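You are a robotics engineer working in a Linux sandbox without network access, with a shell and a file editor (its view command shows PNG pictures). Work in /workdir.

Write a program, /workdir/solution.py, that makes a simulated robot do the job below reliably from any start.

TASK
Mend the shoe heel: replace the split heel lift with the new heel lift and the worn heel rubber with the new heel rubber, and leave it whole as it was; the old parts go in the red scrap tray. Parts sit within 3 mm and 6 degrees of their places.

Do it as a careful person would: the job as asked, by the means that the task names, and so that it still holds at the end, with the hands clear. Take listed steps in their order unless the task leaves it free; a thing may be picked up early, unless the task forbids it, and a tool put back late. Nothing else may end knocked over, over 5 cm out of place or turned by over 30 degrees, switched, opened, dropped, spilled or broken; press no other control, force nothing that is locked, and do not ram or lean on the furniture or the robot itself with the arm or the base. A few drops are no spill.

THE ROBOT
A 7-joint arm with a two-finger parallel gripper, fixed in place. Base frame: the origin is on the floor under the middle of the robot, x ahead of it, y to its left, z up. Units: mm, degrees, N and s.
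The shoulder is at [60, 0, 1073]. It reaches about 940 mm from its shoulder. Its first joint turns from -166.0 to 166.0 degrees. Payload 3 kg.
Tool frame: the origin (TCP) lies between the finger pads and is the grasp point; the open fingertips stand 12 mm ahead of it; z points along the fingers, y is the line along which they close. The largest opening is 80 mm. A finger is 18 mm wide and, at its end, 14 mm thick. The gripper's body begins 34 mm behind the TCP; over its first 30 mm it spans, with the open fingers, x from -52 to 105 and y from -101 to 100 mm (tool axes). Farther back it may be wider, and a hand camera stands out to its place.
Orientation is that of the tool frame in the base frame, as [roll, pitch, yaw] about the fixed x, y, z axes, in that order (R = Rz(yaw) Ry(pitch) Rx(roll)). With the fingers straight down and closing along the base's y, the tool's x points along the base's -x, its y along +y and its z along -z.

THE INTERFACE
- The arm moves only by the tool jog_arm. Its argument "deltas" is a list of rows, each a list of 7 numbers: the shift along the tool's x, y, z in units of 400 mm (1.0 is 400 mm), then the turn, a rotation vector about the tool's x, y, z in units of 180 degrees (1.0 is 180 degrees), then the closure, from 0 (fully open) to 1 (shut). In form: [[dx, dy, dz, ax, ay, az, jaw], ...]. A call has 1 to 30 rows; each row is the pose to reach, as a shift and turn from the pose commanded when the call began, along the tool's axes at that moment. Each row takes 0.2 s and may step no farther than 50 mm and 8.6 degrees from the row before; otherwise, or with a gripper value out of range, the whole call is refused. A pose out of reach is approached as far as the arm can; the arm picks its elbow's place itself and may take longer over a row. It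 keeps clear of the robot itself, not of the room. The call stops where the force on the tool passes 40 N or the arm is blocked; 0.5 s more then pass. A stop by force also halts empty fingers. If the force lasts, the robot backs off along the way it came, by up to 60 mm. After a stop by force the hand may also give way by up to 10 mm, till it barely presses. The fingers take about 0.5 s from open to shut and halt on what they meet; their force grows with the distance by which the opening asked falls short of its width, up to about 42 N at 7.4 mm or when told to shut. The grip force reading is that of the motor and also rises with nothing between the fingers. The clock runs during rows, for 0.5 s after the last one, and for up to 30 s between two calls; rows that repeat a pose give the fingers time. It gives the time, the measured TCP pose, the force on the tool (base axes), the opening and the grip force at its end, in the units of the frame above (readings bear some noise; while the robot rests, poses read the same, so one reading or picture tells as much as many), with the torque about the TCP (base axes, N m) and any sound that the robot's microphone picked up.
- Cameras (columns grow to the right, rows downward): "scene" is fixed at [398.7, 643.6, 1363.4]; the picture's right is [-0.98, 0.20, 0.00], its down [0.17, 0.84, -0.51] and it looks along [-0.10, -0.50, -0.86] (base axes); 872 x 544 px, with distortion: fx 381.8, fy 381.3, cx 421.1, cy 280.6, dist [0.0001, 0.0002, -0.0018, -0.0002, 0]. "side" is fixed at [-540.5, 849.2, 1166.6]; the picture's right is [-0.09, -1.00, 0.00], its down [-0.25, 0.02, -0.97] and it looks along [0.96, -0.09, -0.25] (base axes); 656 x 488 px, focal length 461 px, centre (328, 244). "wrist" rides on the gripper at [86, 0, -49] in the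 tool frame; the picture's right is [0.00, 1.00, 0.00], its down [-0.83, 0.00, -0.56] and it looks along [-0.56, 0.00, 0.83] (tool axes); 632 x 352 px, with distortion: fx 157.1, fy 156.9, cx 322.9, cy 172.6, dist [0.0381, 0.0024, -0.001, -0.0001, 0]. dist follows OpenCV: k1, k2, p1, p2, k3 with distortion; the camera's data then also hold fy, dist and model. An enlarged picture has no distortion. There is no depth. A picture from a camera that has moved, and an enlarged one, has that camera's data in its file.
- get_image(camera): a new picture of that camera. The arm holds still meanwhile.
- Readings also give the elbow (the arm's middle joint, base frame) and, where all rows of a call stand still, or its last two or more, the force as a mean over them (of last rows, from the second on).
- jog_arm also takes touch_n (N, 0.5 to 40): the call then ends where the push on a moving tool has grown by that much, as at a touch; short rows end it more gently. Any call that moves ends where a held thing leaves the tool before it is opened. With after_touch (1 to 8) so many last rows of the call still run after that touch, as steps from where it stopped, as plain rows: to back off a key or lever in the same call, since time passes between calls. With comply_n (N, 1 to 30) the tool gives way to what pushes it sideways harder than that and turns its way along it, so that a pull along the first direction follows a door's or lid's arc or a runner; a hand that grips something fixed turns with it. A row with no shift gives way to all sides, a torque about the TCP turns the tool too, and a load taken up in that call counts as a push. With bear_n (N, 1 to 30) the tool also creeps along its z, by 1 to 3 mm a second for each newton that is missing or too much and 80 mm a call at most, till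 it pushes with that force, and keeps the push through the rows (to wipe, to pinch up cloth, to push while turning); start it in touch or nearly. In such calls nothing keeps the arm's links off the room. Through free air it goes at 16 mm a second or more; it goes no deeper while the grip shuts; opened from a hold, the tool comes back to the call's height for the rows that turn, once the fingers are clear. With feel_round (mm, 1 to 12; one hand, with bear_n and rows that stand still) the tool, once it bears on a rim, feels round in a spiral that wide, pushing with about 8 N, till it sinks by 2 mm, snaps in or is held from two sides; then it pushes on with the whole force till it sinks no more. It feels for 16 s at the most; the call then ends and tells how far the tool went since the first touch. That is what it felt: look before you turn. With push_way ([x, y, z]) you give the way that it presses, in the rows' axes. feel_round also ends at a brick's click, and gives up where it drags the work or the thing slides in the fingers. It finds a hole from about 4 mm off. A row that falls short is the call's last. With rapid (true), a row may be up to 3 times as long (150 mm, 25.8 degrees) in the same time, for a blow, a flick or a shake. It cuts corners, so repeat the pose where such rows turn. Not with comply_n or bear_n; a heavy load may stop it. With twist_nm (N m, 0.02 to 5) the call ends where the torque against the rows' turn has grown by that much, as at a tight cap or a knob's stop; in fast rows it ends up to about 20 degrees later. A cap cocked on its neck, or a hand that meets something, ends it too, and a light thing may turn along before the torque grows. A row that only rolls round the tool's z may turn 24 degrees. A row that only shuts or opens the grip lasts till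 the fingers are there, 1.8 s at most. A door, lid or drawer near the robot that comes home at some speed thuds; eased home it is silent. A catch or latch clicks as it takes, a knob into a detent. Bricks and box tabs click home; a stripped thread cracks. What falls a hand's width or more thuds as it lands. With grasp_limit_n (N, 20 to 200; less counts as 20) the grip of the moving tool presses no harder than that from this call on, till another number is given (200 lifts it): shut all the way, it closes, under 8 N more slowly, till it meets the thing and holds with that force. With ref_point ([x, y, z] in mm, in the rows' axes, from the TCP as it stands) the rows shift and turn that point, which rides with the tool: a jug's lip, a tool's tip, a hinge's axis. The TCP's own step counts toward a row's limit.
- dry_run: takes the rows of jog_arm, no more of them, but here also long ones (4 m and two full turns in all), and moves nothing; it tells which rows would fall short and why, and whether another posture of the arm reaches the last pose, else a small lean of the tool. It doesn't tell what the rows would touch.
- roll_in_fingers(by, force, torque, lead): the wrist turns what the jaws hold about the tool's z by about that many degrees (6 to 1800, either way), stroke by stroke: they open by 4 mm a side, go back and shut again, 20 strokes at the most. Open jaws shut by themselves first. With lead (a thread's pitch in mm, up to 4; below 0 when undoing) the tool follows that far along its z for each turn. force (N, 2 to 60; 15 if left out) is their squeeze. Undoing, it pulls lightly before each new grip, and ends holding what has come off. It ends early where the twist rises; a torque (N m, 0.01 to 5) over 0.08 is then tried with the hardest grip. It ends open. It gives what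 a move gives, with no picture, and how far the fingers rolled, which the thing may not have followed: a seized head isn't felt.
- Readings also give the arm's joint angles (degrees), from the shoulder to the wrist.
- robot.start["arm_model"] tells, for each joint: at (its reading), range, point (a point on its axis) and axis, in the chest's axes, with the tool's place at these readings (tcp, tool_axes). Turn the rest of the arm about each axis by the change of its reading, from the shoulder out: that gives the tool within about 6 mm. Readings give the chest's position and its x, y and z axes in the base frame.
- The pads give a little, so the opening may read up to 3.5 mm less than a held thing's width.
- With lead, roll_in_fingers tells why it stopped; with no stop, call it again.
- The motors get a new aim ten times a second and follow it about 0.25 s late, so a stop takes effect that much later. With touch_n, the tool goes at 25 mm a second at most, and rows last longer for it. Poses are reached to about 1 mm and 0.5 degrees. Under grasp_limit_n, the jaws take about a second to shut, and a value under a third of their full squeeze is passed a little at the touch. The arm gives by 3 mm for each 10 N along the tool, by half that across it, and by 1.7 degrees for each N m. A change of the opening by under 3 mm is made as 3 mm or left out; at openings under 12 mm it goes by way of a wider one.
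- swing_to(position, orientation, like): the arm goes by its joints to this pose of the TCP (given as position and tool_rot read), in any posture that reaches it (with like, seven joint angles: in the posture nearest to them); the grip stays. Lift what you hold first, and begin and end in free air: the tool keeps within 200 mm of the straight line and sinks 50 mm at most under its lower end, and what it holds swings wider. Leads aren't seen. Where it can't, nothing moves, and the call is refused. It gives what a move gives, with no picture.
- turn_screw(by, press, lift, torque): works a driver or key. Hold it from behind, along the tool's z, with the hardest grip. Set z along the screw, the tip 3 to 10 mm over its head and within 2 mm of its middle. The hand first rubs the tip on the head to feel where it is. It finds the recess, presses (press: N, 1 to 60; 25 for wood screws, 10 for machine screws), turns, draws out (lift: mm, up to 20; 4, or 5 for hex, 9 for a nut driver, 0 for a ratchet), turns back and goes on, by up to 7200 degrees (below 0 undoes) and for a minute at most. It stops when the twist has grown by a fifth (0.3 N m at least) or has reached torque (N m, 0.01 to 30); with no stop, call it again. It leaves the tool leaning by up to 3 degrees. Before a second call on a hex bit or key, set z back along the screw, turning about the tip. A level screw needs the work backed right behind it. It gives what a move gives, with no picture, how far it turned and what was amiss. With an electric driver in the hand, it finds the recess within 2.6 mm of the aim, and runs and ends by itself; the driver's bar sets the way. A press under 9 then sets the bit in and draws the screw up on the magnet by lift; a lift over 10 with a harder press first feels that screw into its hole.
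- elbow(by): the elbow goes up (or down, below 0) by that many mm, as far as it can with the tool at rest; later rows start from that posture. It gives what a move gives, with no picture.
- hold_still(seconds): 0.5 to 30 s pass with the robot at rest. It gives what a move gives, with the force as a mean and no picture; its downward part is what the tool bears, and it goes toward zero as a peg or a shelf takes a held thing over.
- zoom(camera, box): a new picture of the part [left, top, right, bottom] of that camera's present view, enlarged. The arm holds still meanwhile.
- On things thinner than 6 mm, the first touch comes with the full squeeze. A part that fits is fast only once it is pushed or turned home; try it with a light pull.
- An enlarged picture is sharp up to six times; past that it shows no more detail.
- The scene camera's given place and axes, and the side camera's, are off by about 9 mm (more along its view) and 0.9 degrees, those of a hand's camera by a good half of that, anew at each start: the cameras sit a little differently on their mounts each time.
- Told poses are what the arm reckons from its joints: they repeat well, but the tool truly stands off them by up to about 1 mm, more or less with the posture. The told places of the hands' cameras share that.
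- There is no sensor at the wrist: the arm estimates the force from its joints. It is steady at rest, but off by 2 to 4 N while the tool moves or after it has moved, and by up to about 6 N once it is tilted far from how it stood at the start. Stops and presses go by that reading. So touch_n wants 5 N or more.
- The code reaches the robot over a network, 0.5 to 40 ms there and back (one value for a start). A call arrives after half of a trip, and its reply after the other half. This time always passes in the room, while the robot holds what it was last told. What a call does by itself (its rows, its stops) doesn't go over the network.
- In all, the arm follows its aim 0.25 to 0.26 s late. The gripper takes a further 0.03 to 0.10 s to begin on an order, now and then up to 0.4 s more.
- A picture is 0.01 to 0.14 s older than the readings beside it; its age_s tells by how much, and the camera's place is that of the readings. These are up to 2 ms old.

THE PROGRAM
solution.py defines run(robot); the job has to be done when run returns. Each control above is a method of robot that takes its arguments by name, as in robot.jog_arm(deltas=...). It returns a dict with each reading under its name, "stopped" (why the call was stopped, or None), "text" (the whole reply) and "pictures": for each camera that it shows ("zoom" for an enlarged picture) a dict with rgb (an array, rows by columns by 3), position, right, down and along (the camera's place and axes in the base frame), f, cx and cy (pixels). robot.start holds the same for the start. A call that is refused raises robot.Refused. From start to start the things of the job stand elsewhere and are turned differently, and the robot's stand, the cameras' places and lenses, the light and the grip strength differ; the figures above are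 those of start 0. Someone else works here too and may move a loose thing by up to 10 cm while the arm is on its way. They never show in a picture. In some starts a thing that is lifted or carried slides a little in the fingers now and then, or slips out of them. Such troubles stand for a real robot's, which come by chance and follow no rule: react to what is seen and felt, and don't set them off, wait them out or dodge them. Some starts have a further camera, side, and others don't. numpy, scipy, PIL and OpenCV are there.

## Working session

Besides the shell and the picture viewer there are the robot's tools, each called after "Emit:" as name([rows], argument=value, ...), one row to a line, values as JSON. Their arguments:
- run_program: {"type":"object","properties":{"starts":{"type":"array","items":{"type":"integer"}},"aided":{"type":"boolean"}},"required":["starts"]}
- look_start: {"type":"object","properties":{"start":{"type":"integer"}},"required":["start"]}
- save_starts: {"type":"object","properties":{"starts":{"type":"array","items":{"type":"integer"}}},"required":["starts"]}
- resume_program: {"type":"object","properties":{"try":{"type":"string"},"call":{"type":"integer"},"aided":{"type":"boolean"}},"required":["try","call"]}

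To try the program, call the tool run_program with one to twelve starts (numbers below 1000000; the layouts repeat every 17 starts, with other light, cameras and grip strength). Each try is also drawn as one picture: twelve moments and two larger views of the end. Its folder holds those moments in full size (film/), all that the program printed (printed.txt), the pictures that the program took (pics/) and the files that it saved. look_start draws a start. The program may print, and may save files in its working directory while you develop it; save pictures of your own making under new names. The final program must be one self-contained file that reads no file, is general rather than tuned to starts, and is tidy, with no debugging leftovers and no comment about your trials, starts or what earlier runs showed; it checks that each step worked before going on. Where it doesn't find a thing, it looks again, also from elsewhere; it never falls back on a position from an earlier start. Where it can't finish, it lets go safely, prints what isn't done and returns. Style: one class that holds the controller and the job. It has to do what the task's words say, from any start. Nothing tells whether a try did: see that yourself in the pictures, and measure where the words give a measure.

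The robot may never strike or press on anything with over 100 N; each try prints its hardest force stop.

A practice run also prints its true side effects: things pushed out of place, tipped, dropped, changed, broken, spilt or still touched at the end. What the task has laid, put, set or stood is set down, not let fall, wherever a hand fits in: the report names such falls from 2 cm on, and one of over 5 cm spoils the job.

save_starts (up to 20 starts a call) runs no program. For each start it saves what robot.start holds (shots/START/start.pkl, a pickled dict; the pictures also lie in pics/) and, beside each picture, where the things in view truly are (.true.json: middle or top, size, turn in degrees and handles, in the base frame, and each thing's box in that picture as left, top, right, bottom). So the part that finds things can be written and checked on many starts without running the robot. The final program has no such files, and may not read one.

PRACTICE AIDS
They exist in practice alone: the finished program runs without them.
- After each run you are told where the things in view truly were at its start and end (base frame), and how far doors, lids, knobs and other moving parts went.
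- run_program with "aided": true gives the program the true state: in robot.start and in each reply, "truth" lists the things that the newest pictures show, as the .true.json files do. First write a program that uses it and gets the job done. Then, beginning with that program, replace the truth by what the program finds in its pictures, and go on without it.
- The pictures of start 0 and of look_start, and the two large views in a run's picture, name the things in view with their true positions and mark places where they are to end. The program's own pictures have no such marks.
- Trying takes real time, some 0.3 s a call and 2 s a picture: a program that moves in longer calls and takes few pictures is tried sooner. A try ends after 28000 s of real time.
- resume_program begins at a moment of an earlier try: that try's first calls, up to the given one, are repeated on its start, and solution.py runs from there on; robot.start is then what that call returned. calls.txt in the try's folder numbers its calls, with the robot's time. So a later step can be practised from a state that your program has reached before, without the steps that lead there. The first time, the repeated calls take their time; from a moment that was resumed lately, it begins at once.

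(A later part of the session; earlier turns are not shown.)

```bash
cd /workdir/dev; cat src/e_job.py
```

```text
    # Finding things

    def find_bench(self):
        """A rough point on the bench, under the red tray, and a hand camera's view that shows it."""
        home, seen = self.tool, red_patches(self.picture('scene'))
        for shift, yaw in ((0, 0), (120, 50), (-120, 100), (120, 150), (-120, 200)):
            if yaw:
                aside = flat(yaw=self.bearing(home))[:3, 1] * shift
                self.travel(pose(home[:3, 3] + aside) @ downward(self.bearing(home) + 100 + yaw))
            picture = self.picture('wrist')
            patches = red_patches(picture)
            pairs = [(*tray_between(patch, other), patch) for patch in patches for other in seen]
            misfit, point, patch = min(pairs, key=lambda pair: pair[0], default=(np.inf, None, None))
            if misfit < 2.5:
                self.mat_tint = patch['round']
                return point, self.view_of(picture)
            seen += patches
        raise RuntimeError('the red tray is not in sight')

    def mat_middle(self, view, near):
        """The middle of the mat as far as a view shows it; takes the mat's colour from there."""
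        image, seen, grid = self.plan_view(view, pose(near), (700, 700), 6)
        green = tint(image)[..., 0] < self.mat_tint[0] + 0.05
        mat = ((self.likeness(image, 'mat') > 0.8) & green & seen).astype(np.uint8)
        count, labels = cv2.connectedComponents(cv2.morphologyEx(mat, cv2.MORPH_CLOSE, np.ones((3, 3))))
        close = (norm(grid, axis=2) < 250) & (mat > 0)
        sizes = np.bincount(labels[close], minlength=count)
        if sizes.max() < 50:
            return near
        cells = (labels == sizes.argmax()) & (mat > 0)
        self.mat_tint = np.median(tint(image[cells & close]), axis=0)
        return near + [*grid[cells].mean(0), 0]

    def find_heel(self):
        middle, view = self.find_bench()
        for turn in (180, 180, 220, 140):
            middle = self.mat_middle(view, middle)
            over = pose(middle) @ flat(yaw=self.bearing(pose(middle)) + turn)
            self.travel(over @ flat(20, 0, 290) @ downward(0))
            view = self.look()
            self.mat_middle(view, middle)
            place, score, _ = self.spot(view, WORN, over @ flat(z=PARTS[WORN][3]), (190, 330),
                                        range(-45, 46, 15), slack=LEVEL)
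            if score > 0.6:
                self.heel = flat(*place[:2, 3], place[2, 3] - PARTS[WORN][3], heading(place[:, 0]))
                return
        raise RuntimeError('the heel is not in sight')

    def calibrate(self):
        """Finds the hand camera's true mount and the heel's place from several views and a touch."""
        worn, sightings = self.heel @ flat(z=PARTS[WORN][3]), []
        for yaw, back, height in ((-90, 0, 190), (-45, 40, 175), (45, 0, 170), (0, 0, 165), (0, 45, 165)):
            tool = self.heel @ flat(z=height, yaw=yaw) @ flat(-back) @ downward(0)
            if self.in_reach(tool):
                self.travel(tool)
                view = self.look(worn[:3, 3], 55)
                _, score, marks = self.spot(view, WORN, worn, (35, 35), range(-24, 25, 6), 0, LEVEL)
                if score > 0.7:
                    sightings.append((view, marks))
        if len(sightings) < 4:
            raise RuntimeError('the heel does not show clearly')

        def mount(values):
            return pose(values[:3]) @ self.mount @ step([0, 0, 0, *values[3:6]])

        def misses(values):
            return np.concatenate([
                ((project(view, apply(inv(view['tool'] @ mount(values)) @ worn @ step(values[6:]), points))
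                  - marks) * normals).sum(1) for view, (points, marks, normals) in sightings])

        values = np.zeros(12)
        for scale in (20, 5, 1.5):
            values = solve(misses, values, [15, 15, 15, 0.5, 0.5, 0.5, 30, 30, 30, 0.1, 0.1, 10], scale)
        if np.median(abs(misses(values))) > 1.0:
            raise RuntimeError('the views of the heel disagree')
        worn, self.mount = worn @ step(values[6:]), mount(values)
        self.heel = flat(*worn[:2, 3], worn[2, 3] - PARTS[WORN][3], heading(worn[:, 0]))
        error = self.feel_top(17, 25) - sum(PARTS[WORN][2:])
        self.heel, self.mount = lifted(self.heel, error), lifted(self.mount, -error)
        self.rise(35)
        self.grip(OPEN)

    def feel_top(self, ahead, doubt):
        """Touches the heel with shut fingers till two touches agree; gives its height there."""
        self.grip(0)
        top = self.heel @ flat(ahead, 0, sum(PARTS[self.stack[-1]][2:]) + FINGERTIP) @ downward(0)
        self.move(lifted(top, doubt + 5))
        heights = []
        for pace in (3.0, 1.0, 1.0, 1.0):
            if self.move(lifted(top, -doubt - 8), pace, touch_n=9):
                break
            heights.append(self.tool[2, 3] - FINGERTIP - 0.2 - self.heel[2, 3])
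            if len(heights) > 1 and abs(heights[-1] - heights[-2]) < 0.8:
                return heights[-1]
            self.move(lifted(top, self.tool[2, 3] + 5 - top[2, 3]))
        raise RuntimeError('the heel is not felt where it is seen')

    def survey(self):
        """Looks over the bench from three places for the leaflet, the tray, the parts and bare mat."""
        views = []
        for x, y, yaw in ((250, -20, 0), (90, 0, 0), (-100, -20, -90)):
            self.travel(self.heel @ flat(x, y, 270) @ downward(yaw))
            views.append(self.look())
        self.leaflet = None
        away = self.heel @ flat(yaw=180 * ((self.heel[:3, 3] - self.shoulder) @ self.heel[:3, 1] < 0))
        score, strip = max((self.matches(view, 'leaflet', rectangle(LEAFLET_HALF, 10), away @ flat(0, 140),
                                         (250, 90), 2.0, np.arange(-20, 21), count=1)[0] for view in views),
                           key=lambda match: match[0])
        if score > 0.4:
            self.leaflet = strip @ step([0, -10, 0, -LEAFLET_LEAN, 0, 0])
        self.free = False
        for view in views:
            image, seen, _ = self.plan_view(view, self.heel, MAP_HALF, MAP_CELL)
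            self.free = self.free | (seen & (self.likeness(image, 'mat') > 0.3))
        self.mark_free(self.free, self.free)
        if not any(self.see_tray(view, self.heel, MAP_HALF) for view in views):
            raise RuntimeError('the red tray is not in sight')
        for name in (NEW_LIFT, NEW_RUBBER):
            if name not in self.stack and name != self.held:
                self.see_part(views, name, self.heel, MAP_HALF)

    def cells_round(self, place, radius):
        x, y = np.meshgrid(*(np.arange(-half, half + 1, MAP_CELL) for half in MAP_HALF))
        return norm(np.dstack([x, y]) - (inv(self.heel) @ place)[:2, 3], axis=2) < radius

    def mark_free(self, cells, free):
        self.free = np.where(cells, free, self.free)
        bare = cv2.morphologyEx(self.free.astype(np.uint8), cv2.MORPH_CLOSE, np.ones((3, 3)))
        self.rooms = cv2.distanceTransform(bare, cv2.DIST_L2, 5) * MAP_CELL

    def see_tray(self, view, near, half):
        shape, rim_plane = rectangle(*TRAY_OUTER), near @ flat(z=TRAY_RIM)
        top = self.matches(view, 'tray', shape, rim_plane, half, 4.0, np.arange(-90, 90, 5), count=1)[0][1]
        score, top = self.matches(view, 'tray', shape, top, (20, 20), 1.2, np.arange(-6, 6.1), 20.0, 1)[0]
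        if score > 0.9:
            self.tray = top @ flat(z=-TRAY_RIM)
        return score > 0.9

    def see_part(self, views, name, near, half, heights=(0,), slack=ON_PLANE):
        place, score, _ = max((self.spot(view, name, near, half, heights, slack=slack) for view in views),
                              key=lambda fit: fit[1])
        if score > 0.6:
            self.lying[name] = place
        return score > 0.6

    def find_tray(self):
        for _ in range(2):
            if self.see_tray(self.look_down_on(self.tray, 200, 150), self.tray, (130, 130)):
                return
            self.survey()
        raise RuntimeError('the red tray does not show clearly')

    def find_part(self, name):
        """Looks for a missing part, first where it was last and then all over the bench."""
        spots = [self.heel @ flat(x, y) for x, y in ((-110, -50), (-40, 70), (60, -100), (-250, -30),
                                                     (130, 70), (220, -90), (340, -20), (-400, 0))]
        last = self.missing.get(name, spots[0])
        x, y, z = (inv(self.heel) @ last)[:3, 3]
        over_shoe = -70 < x < 240 and abs(y) < 70 and z > 70
        if over_shoe and self.find_on_shoe(name):
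            return
        for spot in [last] + sorted(spots, key=lambda spot: norm((spot - last)[:2, 3])):
            spot = flat(*spot[:2, 3], self.heel[2, 3], heading(self.heel[:, 0]))
            if (self.viewpoint(spot, 190) is not None
                    and self.see_part([self.look_down_on(spot, 190)], name, spot, (190, 190), (0, 8))):
                return
        if over_shoe or not self.find_on_shoe(name):
            raise RuntimeError(f'the {name} is not in sight')

    def find_on_shoe(self, name):
        """Looks for a part that has dropped onto the pins or lies on the shoe."""
        view, top = self.look_at_heel(), sum(PARTS[self.stack[-1]][2:])
        if top == PARTS[name][3] and self.uppermost(view, [name, self.stack[-1]])[0] == name:
            self.stack.append(name)
            return True
        middle = self.heel @ flat(80)
        self.travel(self.heel @ flat(z=210) @ downward(0))
        return self.see_part([self.look(apply(middle, [0, 0, 100]), 130)], name, middle, (120, 50),
                             (86, 96, 106, 116), LOOSE)

    def look_down_on(self, place, height, radius=None):
        tool = self.viewpoint(place, height)
        if tool is None:
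            raise RuntimeError('no pose to look from')
        self.travel(tool)
        return self.look(place[:3, 3], radius)

    def look_at_heel(self):
        self.travel(self.heel @ flat(-42, 0, 165) @ downward(0))
        return self.look(apply(self.heel, [0, 0, sum(PARTS[self.stack[-1]][2:])]), 45)

    def uppermost(self, view, names):
        """Which of these parts the view shows on top and in its seat, and its pose; or two Nones."""
        fits = [(name, *self.fit(view, name, self.heel @ flat(x, y, PARTS[name][3]), SEATED, pinned=True))
                for name in names for x, y in ((0, 0), (1, 0), (-1, 0), (0, 0.7), (0, -0.7))]
        name, place, score, _ = max(fits, key=lambda fit: fit[2])
        return (name, place) if score > 0.7 else (None, None)

    # Handling parts

    def check_load(self):
        """Measures how the held part lies in the fingers."""
        name = self.held
        view = self.look(apply(self.tool @ self.load, [0, 0, 4]), 42)
        tool = view['tool']
        if name == NEW_RUBBER:  # The grip squashes it, so it is measured along a stretched y.
            breadth = np.ptp(outline(name) @ self.load[1, :2]) - 0.4
            view['tool'] = tool @ np.diag([1, np.clip(breadth / self.width, 1, 1.1), 1, 1])
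        place, score, _ = self.fit(view, name, tool @ self.load, LOOSE)
        for tilt in (0, 12, -12, 25, -25, 40, -40, 55, -55):
            if score > 0.75:
                break
            plane = tool @ flat(z=9) @ step([0, 0, 0, 0, tilt, 0]) @ flat(z=-9) @ self.load
            place, score, _ = max((place, score, _), self.spot(view, name, plane, (18, 12), (-5, 0, 5), 30, LOOSE),
                                  key=lambda fit: fit[1])
        if score > 0.45:
            self.load = inv(tool) @ place
        return score > 0.45

    def forget(self, name):
        """Notes that a part is not where it was taken to be."""
        if name in self.stack:
            self.stack.remove(name)
            self.missing[name] = self.heel @ flat(z=PARTS[name][3])
        else:
            self.missing[name] = self.lying.pop(name)

    def close_on(self, name, place):
        self.grip(0)
        self.forget(name)
        self.held, self.load = name, inv(self.tool) @ place
        if self.width < 2 * PARTS[name][1] - 6:
            self.lost()

    def pull_off(self, name):
        """Draws the uppermost part off the pins."""
        shown, place = self.uppermost(self.look_at_heel(), self.stack[-2:])
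        if shown != name:
            return self.forget(name)
        seat = flat(*place[:2, 3], self.heel[2, 3] + PARTS[name][3], heading(place[:, 0]))
        tool = seat @ flat(balance_point(name), 0, FINGERTIP + 1.8) @ downward(0)
        self.grip(2 * PARTS[name][1] + 16)
        self.move(lifted(tool, self.aim[2, 3] - tool[2, 3]), 25.0)
        self.move(lifted(tool, 14))
        if self.feel_to(tool, exact=True) > 2.5:
            raise RuntimeError(f'the fingers do not get round the {name}')
        self.close_on(name, seat)
        if not (self.rise(8, 2.0) and self.rise(PIN_TOP + 12 - PARTS[name][3], 5.0)):
            self.held = None
            self.stack.append(name)
            self.grip(self.width + 14)
            raise RuntimeError(f'the {name} does not come off')

    def drag_out(self, name):
        """Draws a part that the fingers cannot get round into the open with one fingertip."""
        place = self.lying[name]
        plan = self.plan_drag(name, place, 5) or self.plan_drag(name, place, 2)
        if plan is None:
            self.forget(name)
            raise RuntimeError(f'the hand cannot get at the {name}')
        start, end = plan
        self.grip(OPEN)
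        self.travel(lifted(start, 70))
        self.forget(name)
        if self.feel_to(lifted(start, 8), 5.0) < 3:
            self.feel_to(lifted(start, -4), 1.0)
            self.move(lifted(end, -4), 4.0)
            self.missing[name] = end @ inv(start) @ place
        self.rise(70)

    def look_again(self, name):
        """The pose of a lying part as seen from right over it, or None."""
        place = self.lying[name]
        view = self.look(place[:3, 3], 55)
        now, score, _ = self.spot(view, name, place, (15, 15), turn=7.5)
        if score < 0.85:
            other, other_score, _ = self.spot(view, name, place, (15, 15), (-6, 0, 6), 15, LOOSE)
            if other_score > score + 0.12:
                now, score = other, other_score
        return now if score > 0.5 else None

    def pick_up(self, name):
        """Takes a loose part, unless it turns out to lie elsewhere or has to be drawn out first."""
        place = self.lying[name]
        plan = self.plan_grasp(name, place)
        if plan is None:
            return self.drag_out(name)
        tool, opening = plan
        self.grip(opening)
        self.travel(lifted(tool, 70))
        now = self.look_again(name)
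        if now is None:
            return self.forget(name)
        self.lying[name] = now
        if abs(six_of(inv(place) @ now)).max() > 3.5:
            return
        tool = now @ inv(place) @ tool
        if self.feel_to(lifted(tool, 12), 5.0) > 3 or self.feel_to(tool) > 2.5:
            self.rise(70)
            return self.forget(name)
        self.mark_free(self.cells_round(now, 45), True)
        self.close_on(name, now)
        self.move(lifted(tool, 70), 8.0)
        self.check_load()

    def take(self, name):
        """Gets a part into the fingers from wherever it is."""
        for _ in range(10):
            if self.held == name:
                return
            if name in self.stack:
                self.pull_off(name)
            elif name in self.lying:
                self.pick_up(name)
            else:
                self.find_part(name)
        raise RuntimeError(f'the {name} could not be picked up')

    def set_down(self, place, spare):
        """Lays the held part at a place and opens the fingers by spare mm."""
        self.travel(lifted(self.placing(place), 70))
        self.check_load()
        tool = self.placing(place)
        self.move(lifted(tool, 45), 10.0)
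        if self.feel_to(lifted(tool, 14), 5.0) > 3:
            raise RuntimeError(f'something is in the way of the {self.held}')
        self.feel_to(lifted(tool, -1.5), 1.5)
        name, self.held = self.held, None
        self.lying[name] = place
        self.grip(self.width + spare)
        self.rise(70)

    def park(self, name):
        """Puts a part on a bare piece of the mat, turned so that it is easy to take."""
        self.take(name)
        for _ in range(4):
            place = self.plan_parking()
            view = self.look_down_on(place, 125, 75)
            image, seen, _ = self.plan_view(view, self.heel, MAP_HALF, MAP_CELL)
            self.mark_free(seen & self.cells_round(place, 48), self.likeness(image, 'mat') > 0.1)
            if self.room(place) > 38:
                return self.set_down(place, 14)
        raise RuntimeError('no free place on the mat')

    def scrap(self, name):
        """Lays a part in the tray, unless it is there already, and sees that it lies there."""
        if name not in self.lying or not self.in_tray(self.lying[name]):
            self.take(name)
            self.find_tray()
            self.set_down(self.plan_scrapping(), RELEASE)
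        view = self.look_down_on(self.tray, 130, 110)
        self.see_tray(view, self.tray, (130, 130))
        floor = self.tray @ flat(z=TRAY_FLOOR)
        if not (self.see_part([view], name, floor, TRAY_OUTER)
                or self.see_part([view], name, floor, TRAY_OUTER, (4, 12), LOOSE)):
            self.forget(name)
            self.find_part(name)
        if name not in self.lying or not self.in_tray(self.lying[name]):
            raise RuntimeError(f'the {name} is not in the tray')

    def take_to_mount(self, name):
        for _ in range(4):
            self.take(name)
            if self.mountable():
                return
            self.park(name)
        raise RuntimeError(f'the {name} does not lie right in the fingers')

    def put_on(self, name):
        """Threads a part onto the pins, down to its seat."""
        self.take_to_mount(name)
        pins, share, _ = self.fit_edges(self.look_at_heel(), pin_edges, self.heel, FIXED)
        pins, seat = pins if share > 0.5 else self.heel, PARTS[name][3]

        def at(height):
            return pins @ flat(z=height) @ inv(self.load)

        def height():
            return (inv(pins) @ self.tool @ self.load)[2, 3]

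        self.travel(at(PIN_TOP + 28))
        self.move(at(PIN_TOP + 11), 5.0, rest=3)
        if not (self.check_load() and self.mountable()):
            self.park(name)
            raise RuntimeError(f'the {name} has shifted in the fingers')
        self.move(at(PIN_TOP + 6), 3.0, exact=True)
        self.move(at(PIN_TOP + 2.5), 2.0, exact=True)
        self.feel_to(at(PIN_TOP - 5), 1.0, exact=True)
        if height() < PIN_TOP - 2.8:
            self.feel_to(lifted(self.aim, seat - 1.5 - height()), 2.0, 12.0)
        if height() > seat + 2.2:
            self.follow([self.aim], rest=4, bear_n=12, feel_round=2.5, push_way=(-self.aim[2, :3]).tolist())
        if height() > seat + 2.2:
            self.rise(PIN_TOP + 20 - height(), 4.0)
            raise RuntimeError(f'the {name} does not go down to its seat')
        self.held = None
        self.stack.append(name)
        self.grip(self.width + 14)
        self.rise(PIN_TOP + 25 - seat)

    def refit(self, name):
        """Puts a part on the heel, unless it is there already, and sees that it sits in its seat."""
        if name not in self.stack:
            self.put_on(name)
        if self.uppermost(self.look_at_heel(), self.stack[-2:])[0] != name:
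            self.forget(name)
            raise RuntimeError(f'the {name} is not in its seat')

    def press_home(self):
        """Presses the rubber down with shut fingers till it snaps onto the pins."""
        def home():
            return self.snapped or self.tool[2, 3] - FINGERTIP - self.heel[2, 3] < RUBBER_TOP + 0.6

        self.feel_top(0, 4)
        self.follow([self.aim], rest=10, bear_n=PRESS_FORCE)
        if not home():
            self.move(lifted(self.tool, -2.5), 0.5, exact=True, rest=3)
        done = home()
        self.rise(45)
        self.grip(OPEN)
        if not done:
            raise RuntimeError(f'the {NEW_RUBBER} is not home')

    def make_handy(self, name):
        """Moves a loose part into the open if the hand cannot take it squarely where it lies."""
        if name != self.held and name not in self.lying:
            self.find_part(name)
        if name in self.lying:
            _, tool, opening = self.grasps(name, self.lying[name])[0]
            if self.clear(tool, self.hand_points(opening), self.obstacles(name), 12):
                return
        self.park(name)

    # The job

    def back_off(self):
        """Brings the hand straight up into free air."""
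        if not self.held:
            self.grip(self.opening)
        if self.heel is not None:
            self.rise(max(10, self.heel[2, 3] + 165 - self.tool[2, 3]))
        if not self.held:
            self.grip(OPEN)

    def attempt(self, action, *parts):
        """Does a step, starting it afresh from free air when it goes wrong; False if it never works."""
        for again in range(6):
            try:
                if again:
                    self.back_off()
                action(*parts)
                return True
            except (RuntimeError, self.robot.Refused) as trouble:
                print(f'Trouble: {trouble}.')
        return False

    def let_go(self):
        """Sets down what the hand still holds, right below it if nowhere else, and clears off."""
        if self.held and not self.attempt(self.park, self.held) and self.held:
            self.feel_to(lifted(self.aim, self.heel[2, 3] + FINGERTIP - self.aim[2, 3]), 2.0)
            self.held, self.opening = None, min(OPEN, self.width + 14)
        self.back_off()

    def get_bearings(self):
        self.heel = None
        self.find_heel()
        self.calibrate()

    def mend(self):
        steps = [('find the heel', self.get_bearings), ('look over the bench', self.survey),
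                 ('scrap the', self.scrap, WORN), ('set aside the', self.park, SMALL),
                 ('set aside the', self.park, RED), ('scrap the', self.scrap, SPLIT),
                 ('put on the', self.refit, NEW_LIFT), ('lay out the', self.make_handy, NEW_RUBBER),
                 ('put back the', self.refit, RED), ('put back the', self.refit, SMALL),
                 ('put on the', self.refit, NEW_RUBBER), ('press the rubber home', self.press_home),
                 ('check the', self.scrap, WORN), ('check the', self.scrap, SPLIT),
                 ('check the', self.refit, NEW_RUBBER)]
        undone = []
        for index, (_, action, *parts) in enumerate(steps):
            if not self.attempt(action, *parts):
                self.attempt(self.let_go)
                if action != self.scrap or parts[0] in self.stack:
                    undone += steps[index:]
                    break
                undone.append(steps[index])
        self.attempt(self.rise, 80, 25.0)
        if undone:
            print('Not done:', '; '.join(' '.join([words, *parts]) for words, _, *parts in undone))
        else:
            print('The heel is mended and the old parts are in the tray.')


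def run(robot):
    HeelMender(robot).mend()
```

```bash
cd /workdir/dev; cat ed.py; echo ------; cat wrap.py; echo ------; cat judge.py; echo ------; cat vw.py; ls /workdir; ls /workdir/tries 2>/dev/null | tail -20
```

```text
class F:
    def __init__(s,n): s.p='/workdir/dev/src/'+n+'.py'; s.s=open(s.p).read()
    def rep(s,a,b):
        assert s.s.count(a)==1,(s.s.count(a),a); s.s=s.s.replace(a,b); return s
    def cut(s,a,b,new):
        i=s.s.index(a); j=s.s.index(b,i+1); s.s=s.s[:i]+new+s.s[j:]; return s
    def save(s): open(s.p,'w').write(s.s)
------


# ---- dev wrapper
import pickle, time, traceback, sys
_FUZZ = FUZZRATE; _RNG = np.random.default_rng()
_LOG = open('log.txt', 'w'); _VIEWS = []; _M = []
def _p(*a): print(*a, file=_LOG, flush=True)
def _r(x, n=1): return np.round(np.asarray(x, float), n).tolist()
def _rel(P):
    m = _M[0]
    if P is None: return None
    Q = inv(m.heel) @ P if m.heel is not None else P
    return '(%.1f %.1f %.1f y%.1f p%.1f r%.1f)' % (*Q[:3, 3], heading(Q[:, 0]), np.degrees(np.arcsin(Q[2, 0])), np.degrees(np.arcsin(Q[2, 1])))
def _fmt(x):
    if isinstance(x, np.ndarray) and x.shape == (4, 4): return _rel(x)
    if isinstance(x, dict): return 'v%s' % x.get('id')
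    if isinstance(x, (tuple, list)): return '[' + ' '.join(_fmt(y) for y in x if not (isinstance(y, tuple) and len(y) == 3 and isinstance(y[0], np.ndarray))) + ']'
    if isinstance(x, (float, np.floating)): return '%.2f' % x
    if isinstance(x, np.ndarray): return str(_r(x))[:20]
    return getattr(x, '__name__', str(x))[:20]
_depth = [0]; _inner = [0]
def _trace(name, quiet=False):
    f = getattr(HeelMender, name)
    def g(self, *a, **k):
        if quiet:
            _inner[0] += 1; t = time.process_time()
            try: r = f(self, *a, **k)
            finally: _inner[0] -= 1
            if not _inner[0]:
                _p(' ' * _depth[0] + name, ' '.join(_fmt(x) for x in a[:3]), '->', _fmt(r), '%.1fs' % (time.process_time() - t))
                if name in ('fit', 'spot'): a[0].setdefault('fits', []).append((a[1], r[0], r[1], self.mount, k.get('pinned', False), self.mat_tint))
                if name == 'uppermost' and r[0]: a[0].setdefault('fits', []).append((r[0], r[1], 1, self.mount, True, self.mat_tint))
                if name == 'matches': a[0].setdefault('polys', []).append((a[2], r[0][1], r[0][0], self.mount))
            return r
        _p(' ' * _depth[0] + name.upper(), ' '.join(_fmt(x) for x in a)); _depth[0] += 1
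        try: return f(self, *a, **k)
        except RuntimeError as e: _p(' ' * _depth[0] + '!! ' + str(e)); raise
        finally:
            _depth[0] -= 1
            if name == 'calibrate': _p('heel', _r(self.heel[:3, 3], 2), heading(self.heel[:, 0]), 'mount', _r(self.mount[:3, 3] - self.told_mount[:3, 3]), _r(six_of(inv(self.told_mount) @ self.mount)[3:], 2), 'mat', _r(self.mat_tint, 2))
            if name == 'check_load' and self.held: _p(' ' * _depth[0] + ' load', _r(six_of(flat(balance_point(self.held), 0, FINGERTIP + 1.5) @ downward(0) @ self.load)))
    g.__name__ = name
    setattr(HeelMender, name, g)
for _n in 'fit uppermost fit_edges spot matches plan_grasp plan_drag plan_parking plan_scrapping'.split(): _trace(_n, True)
for _n in ('find_heel calibrate feel_top survey find_tray find_part find_on_shoe let_go check_load pull_off drag_out pick_up set_down park scrap put_on refit press_home make_handy back_off ' + globals().get('_MORE', '')).split(): _trace(_n)
_vo = HeelMender.view_of
def _view_of(self, picture):
    v = _vo(self, picture); v['id'] = len(_VIEWS); v['raw'] = picture['rgb']; v['heel'] = self.heel; v['held'] = self.held; v['load'] = self.load; v['call'] = self.robot.n; _VIEWS.append(v); return v
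HeelMender.view_of = _view_of
class _Spy:
    def __init__(s, robot): s.r = robot; s.start = robot.start; s.Refused = robot.Refused; s.n = 0
    def zoom(s, **k):
        s.n += 1; r = s.r.zoom(**k)
        ch = ['%s %s' % (o['name'].replace(' heel', ''), _rel(flat(*o.get('centre', o.get('top')), o['yaw'])) + ('tilt%s' % o['tilt'] if o.get('tilt') else '')) for o in r.get('truth') or [] if s.changed(o)]
        if ch: _p(' ' * _depth[0] + '  truth', *ch)
        return r
    T = {}; drops = 0
    def changed(s, o):
        key = (o['name'], 'centre' in o); v = (o.get('centre', o.get('top')), o['yaw']); c = s.T.get(key) != v; s.T[key] = v; return c
    def jog_arm(s, **k):
        s.n += 1; m = _M[0]; drop = False
        if _FUZZ and m.held and 'bear_n' not in k and s.drops < 5 and (inv(m.heel) @ m.tool)[2, 3] > 40:
            for i in range(len(k['deltas']) + 2):
                if _RNG.random() < _FUZZ:
                    i = min(i, len(k['deltas']) - 1); d = k['deltas']; jaw = 1 - min(80, m.width + 10) / 80
                    k['deltas'] = d[:i] + [r[:6] + [jaw] for r in (d[i:i + 3] + d[-1:] * 3)[:3]]; drop = True; s.drops += 1; break
        r = s.r.jog_arm(**k)
        if drop: r['stopped'] = 'the held thing left the tool'; r['text'] += '\nFUZZ DROP'
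        P = pose(r['position'], Rotation.from_euler('xyz', r['tool_rot'], degrees=True).as_matrix())
        extra = [l for l in r['text'].split('\n') if not l.startswith(('t:', 'position', 'tool_rot', 'ft_force', 'moment', 'width', 'gripper_force', 'joint', 'elbow', 'chest', 'mean force'))]
        _p(' ' * _depth[0] + '  #%d t%.0f n%d' % (s.n, r['t'], len(k['deltas'])), *['%s=%s' % (a[0], b) for a, b in k.items() if a not in ('deltas', 'grasp_limit_n')], _rel(P), 'F', r['ft_force'], 'w', r['width'], 'g', r['gripper_force'], ' '.join(extra).replace('the force on the tool changed by as much as was asked', 'touch').split('; the commanded pose')[0][:150])
        return r
def run(robot):
    t = time.process_time()
    try:
        m = HeelMender(_Spy(robot)); _M.append(m); m.mend()
    except Exception: _p(traceback.format_exc()); print(traceback.format_exc()[-600:])
    finally:
        for v in _VIEWS: v.pop('rgb', None)
        pickle.dump(_VIEWS, open('views.pkl', 'wb')); _p('cpu', time.process_time() - t)
------
import sys,glob,re,numpy as np
for d in sorted(sum([glob.glob('/workdir/runs/%s*'%a) for a in sys.argv[1:]],[])):
    try: L=open(d+'/log.txt').read()
    except Exception: continue
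    print(d.split('/')[-1],'| parks',L.count('PARK '),'drags',L.count('DRAG_OUT'),'finds',L.count('FIND_PART'),'|',re.findall(r'heard: (\w+)',L),set(re.findall(r'!! (.*)',L)),re.findall(r'cpu (\d+)',L))
    for n in re.findall(r'\n +load (\[.*\])',L):
        v=np.array(eval(n))
        if (abs(v)>[2,1,1.6,1.5,1.5,2]).any(): print('    load',n)
------
import sys,pickle,glob
exec(open('/workdir/dev/final.py').read())
def load(run):
    d=sorted(glob.glob(f'/workdir/runs/{run}*'))[0]; return pickle.load(open(d+'/views.pkl','rb'))
def draw(v,gain=1.0,marks=True,fits=None):
    im=np.clip(255*(v['raw'][:,:,::-1]/255.)**(1/gain),0,255).astype(np.uint8).copy()
    if not marks: return im
    fits=v.get('fits',[]) if fits is None else fits
    best={}
    for f in fits:
        if f[0] not in best or f[2]>best[f[0]][2]: best[f[0]]=f
    y=14
    cv2.putText(im,'v%d'%v['id'],(2,y),0,0.5,(0,255,255),1)
    for name,P,score,mount,pinned,_ in best.values():
        M=inv(v['tool']@mount)@P
        pts,_=part_edges(name,pinned,inv(M)[:3,3],norm(M[:3,3])/v['f'])
        for q in project(v,apply(M,pts)): cv2.circle(im,(int(q[0]*16),int(q[1]*16)),12,(0,255,0),-1,cv2.LINE_AA,4)
        y+=16;cv2.putText(im,'%s %.2f'%(name,score),(2,y),0,0.45,(0,255,255),1)
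    for corners,P,score,mount in v.get('polys',[]):
        q=project(v,apply(inv(v['tool']@mount)@P,np.insert(np.asarray(corners,float),2,0,axis=1)))
        cv2.polylines(im,[np.clip(q,-3000,3000).astype(np.int32)],True,(255,255,0),1)
    return im
def sheet(ims,cols=3,size=440,out='/workdir/v/a.png'):
    res=[]
    for i in ims:
        s=size/max(i.shape[:2]);j=cv2.resize(i,None,fx=s,fy=s,interpolation=cv2.INTER_AREA if s<1 else cv2.INTER_CUBIC);res.append(j)
    H=max(j.shape[0] for j in res)
    res=[cv2.copyMakeBorder(j,0,H-j.shape[0],0,size-j.shape[1],0) for j in res]
    cols=min(cols,len(res))
    while len(res)%cols: res.append(res[0]*0)
    cv2.imwrite(out,np.vstack([np.hstack(res[i:i+cols]) for i in range(0,len(res),cols)]))
if __name__=='__main__':
    V=load(sys.argv[1]);ids=[int(a) for a in sys.argv[2].split(',')]
    gain=float(sys.argv[3]) if len(sys.argv)>3 else 1;cols=int(sys.argv[4]) if len(sys.argv)>4 else 3
    sheet([draw(V[i],gain) for i in ids],cols,1320//cols)
dev
pics
runs
shots
solution.py
start0
v
```

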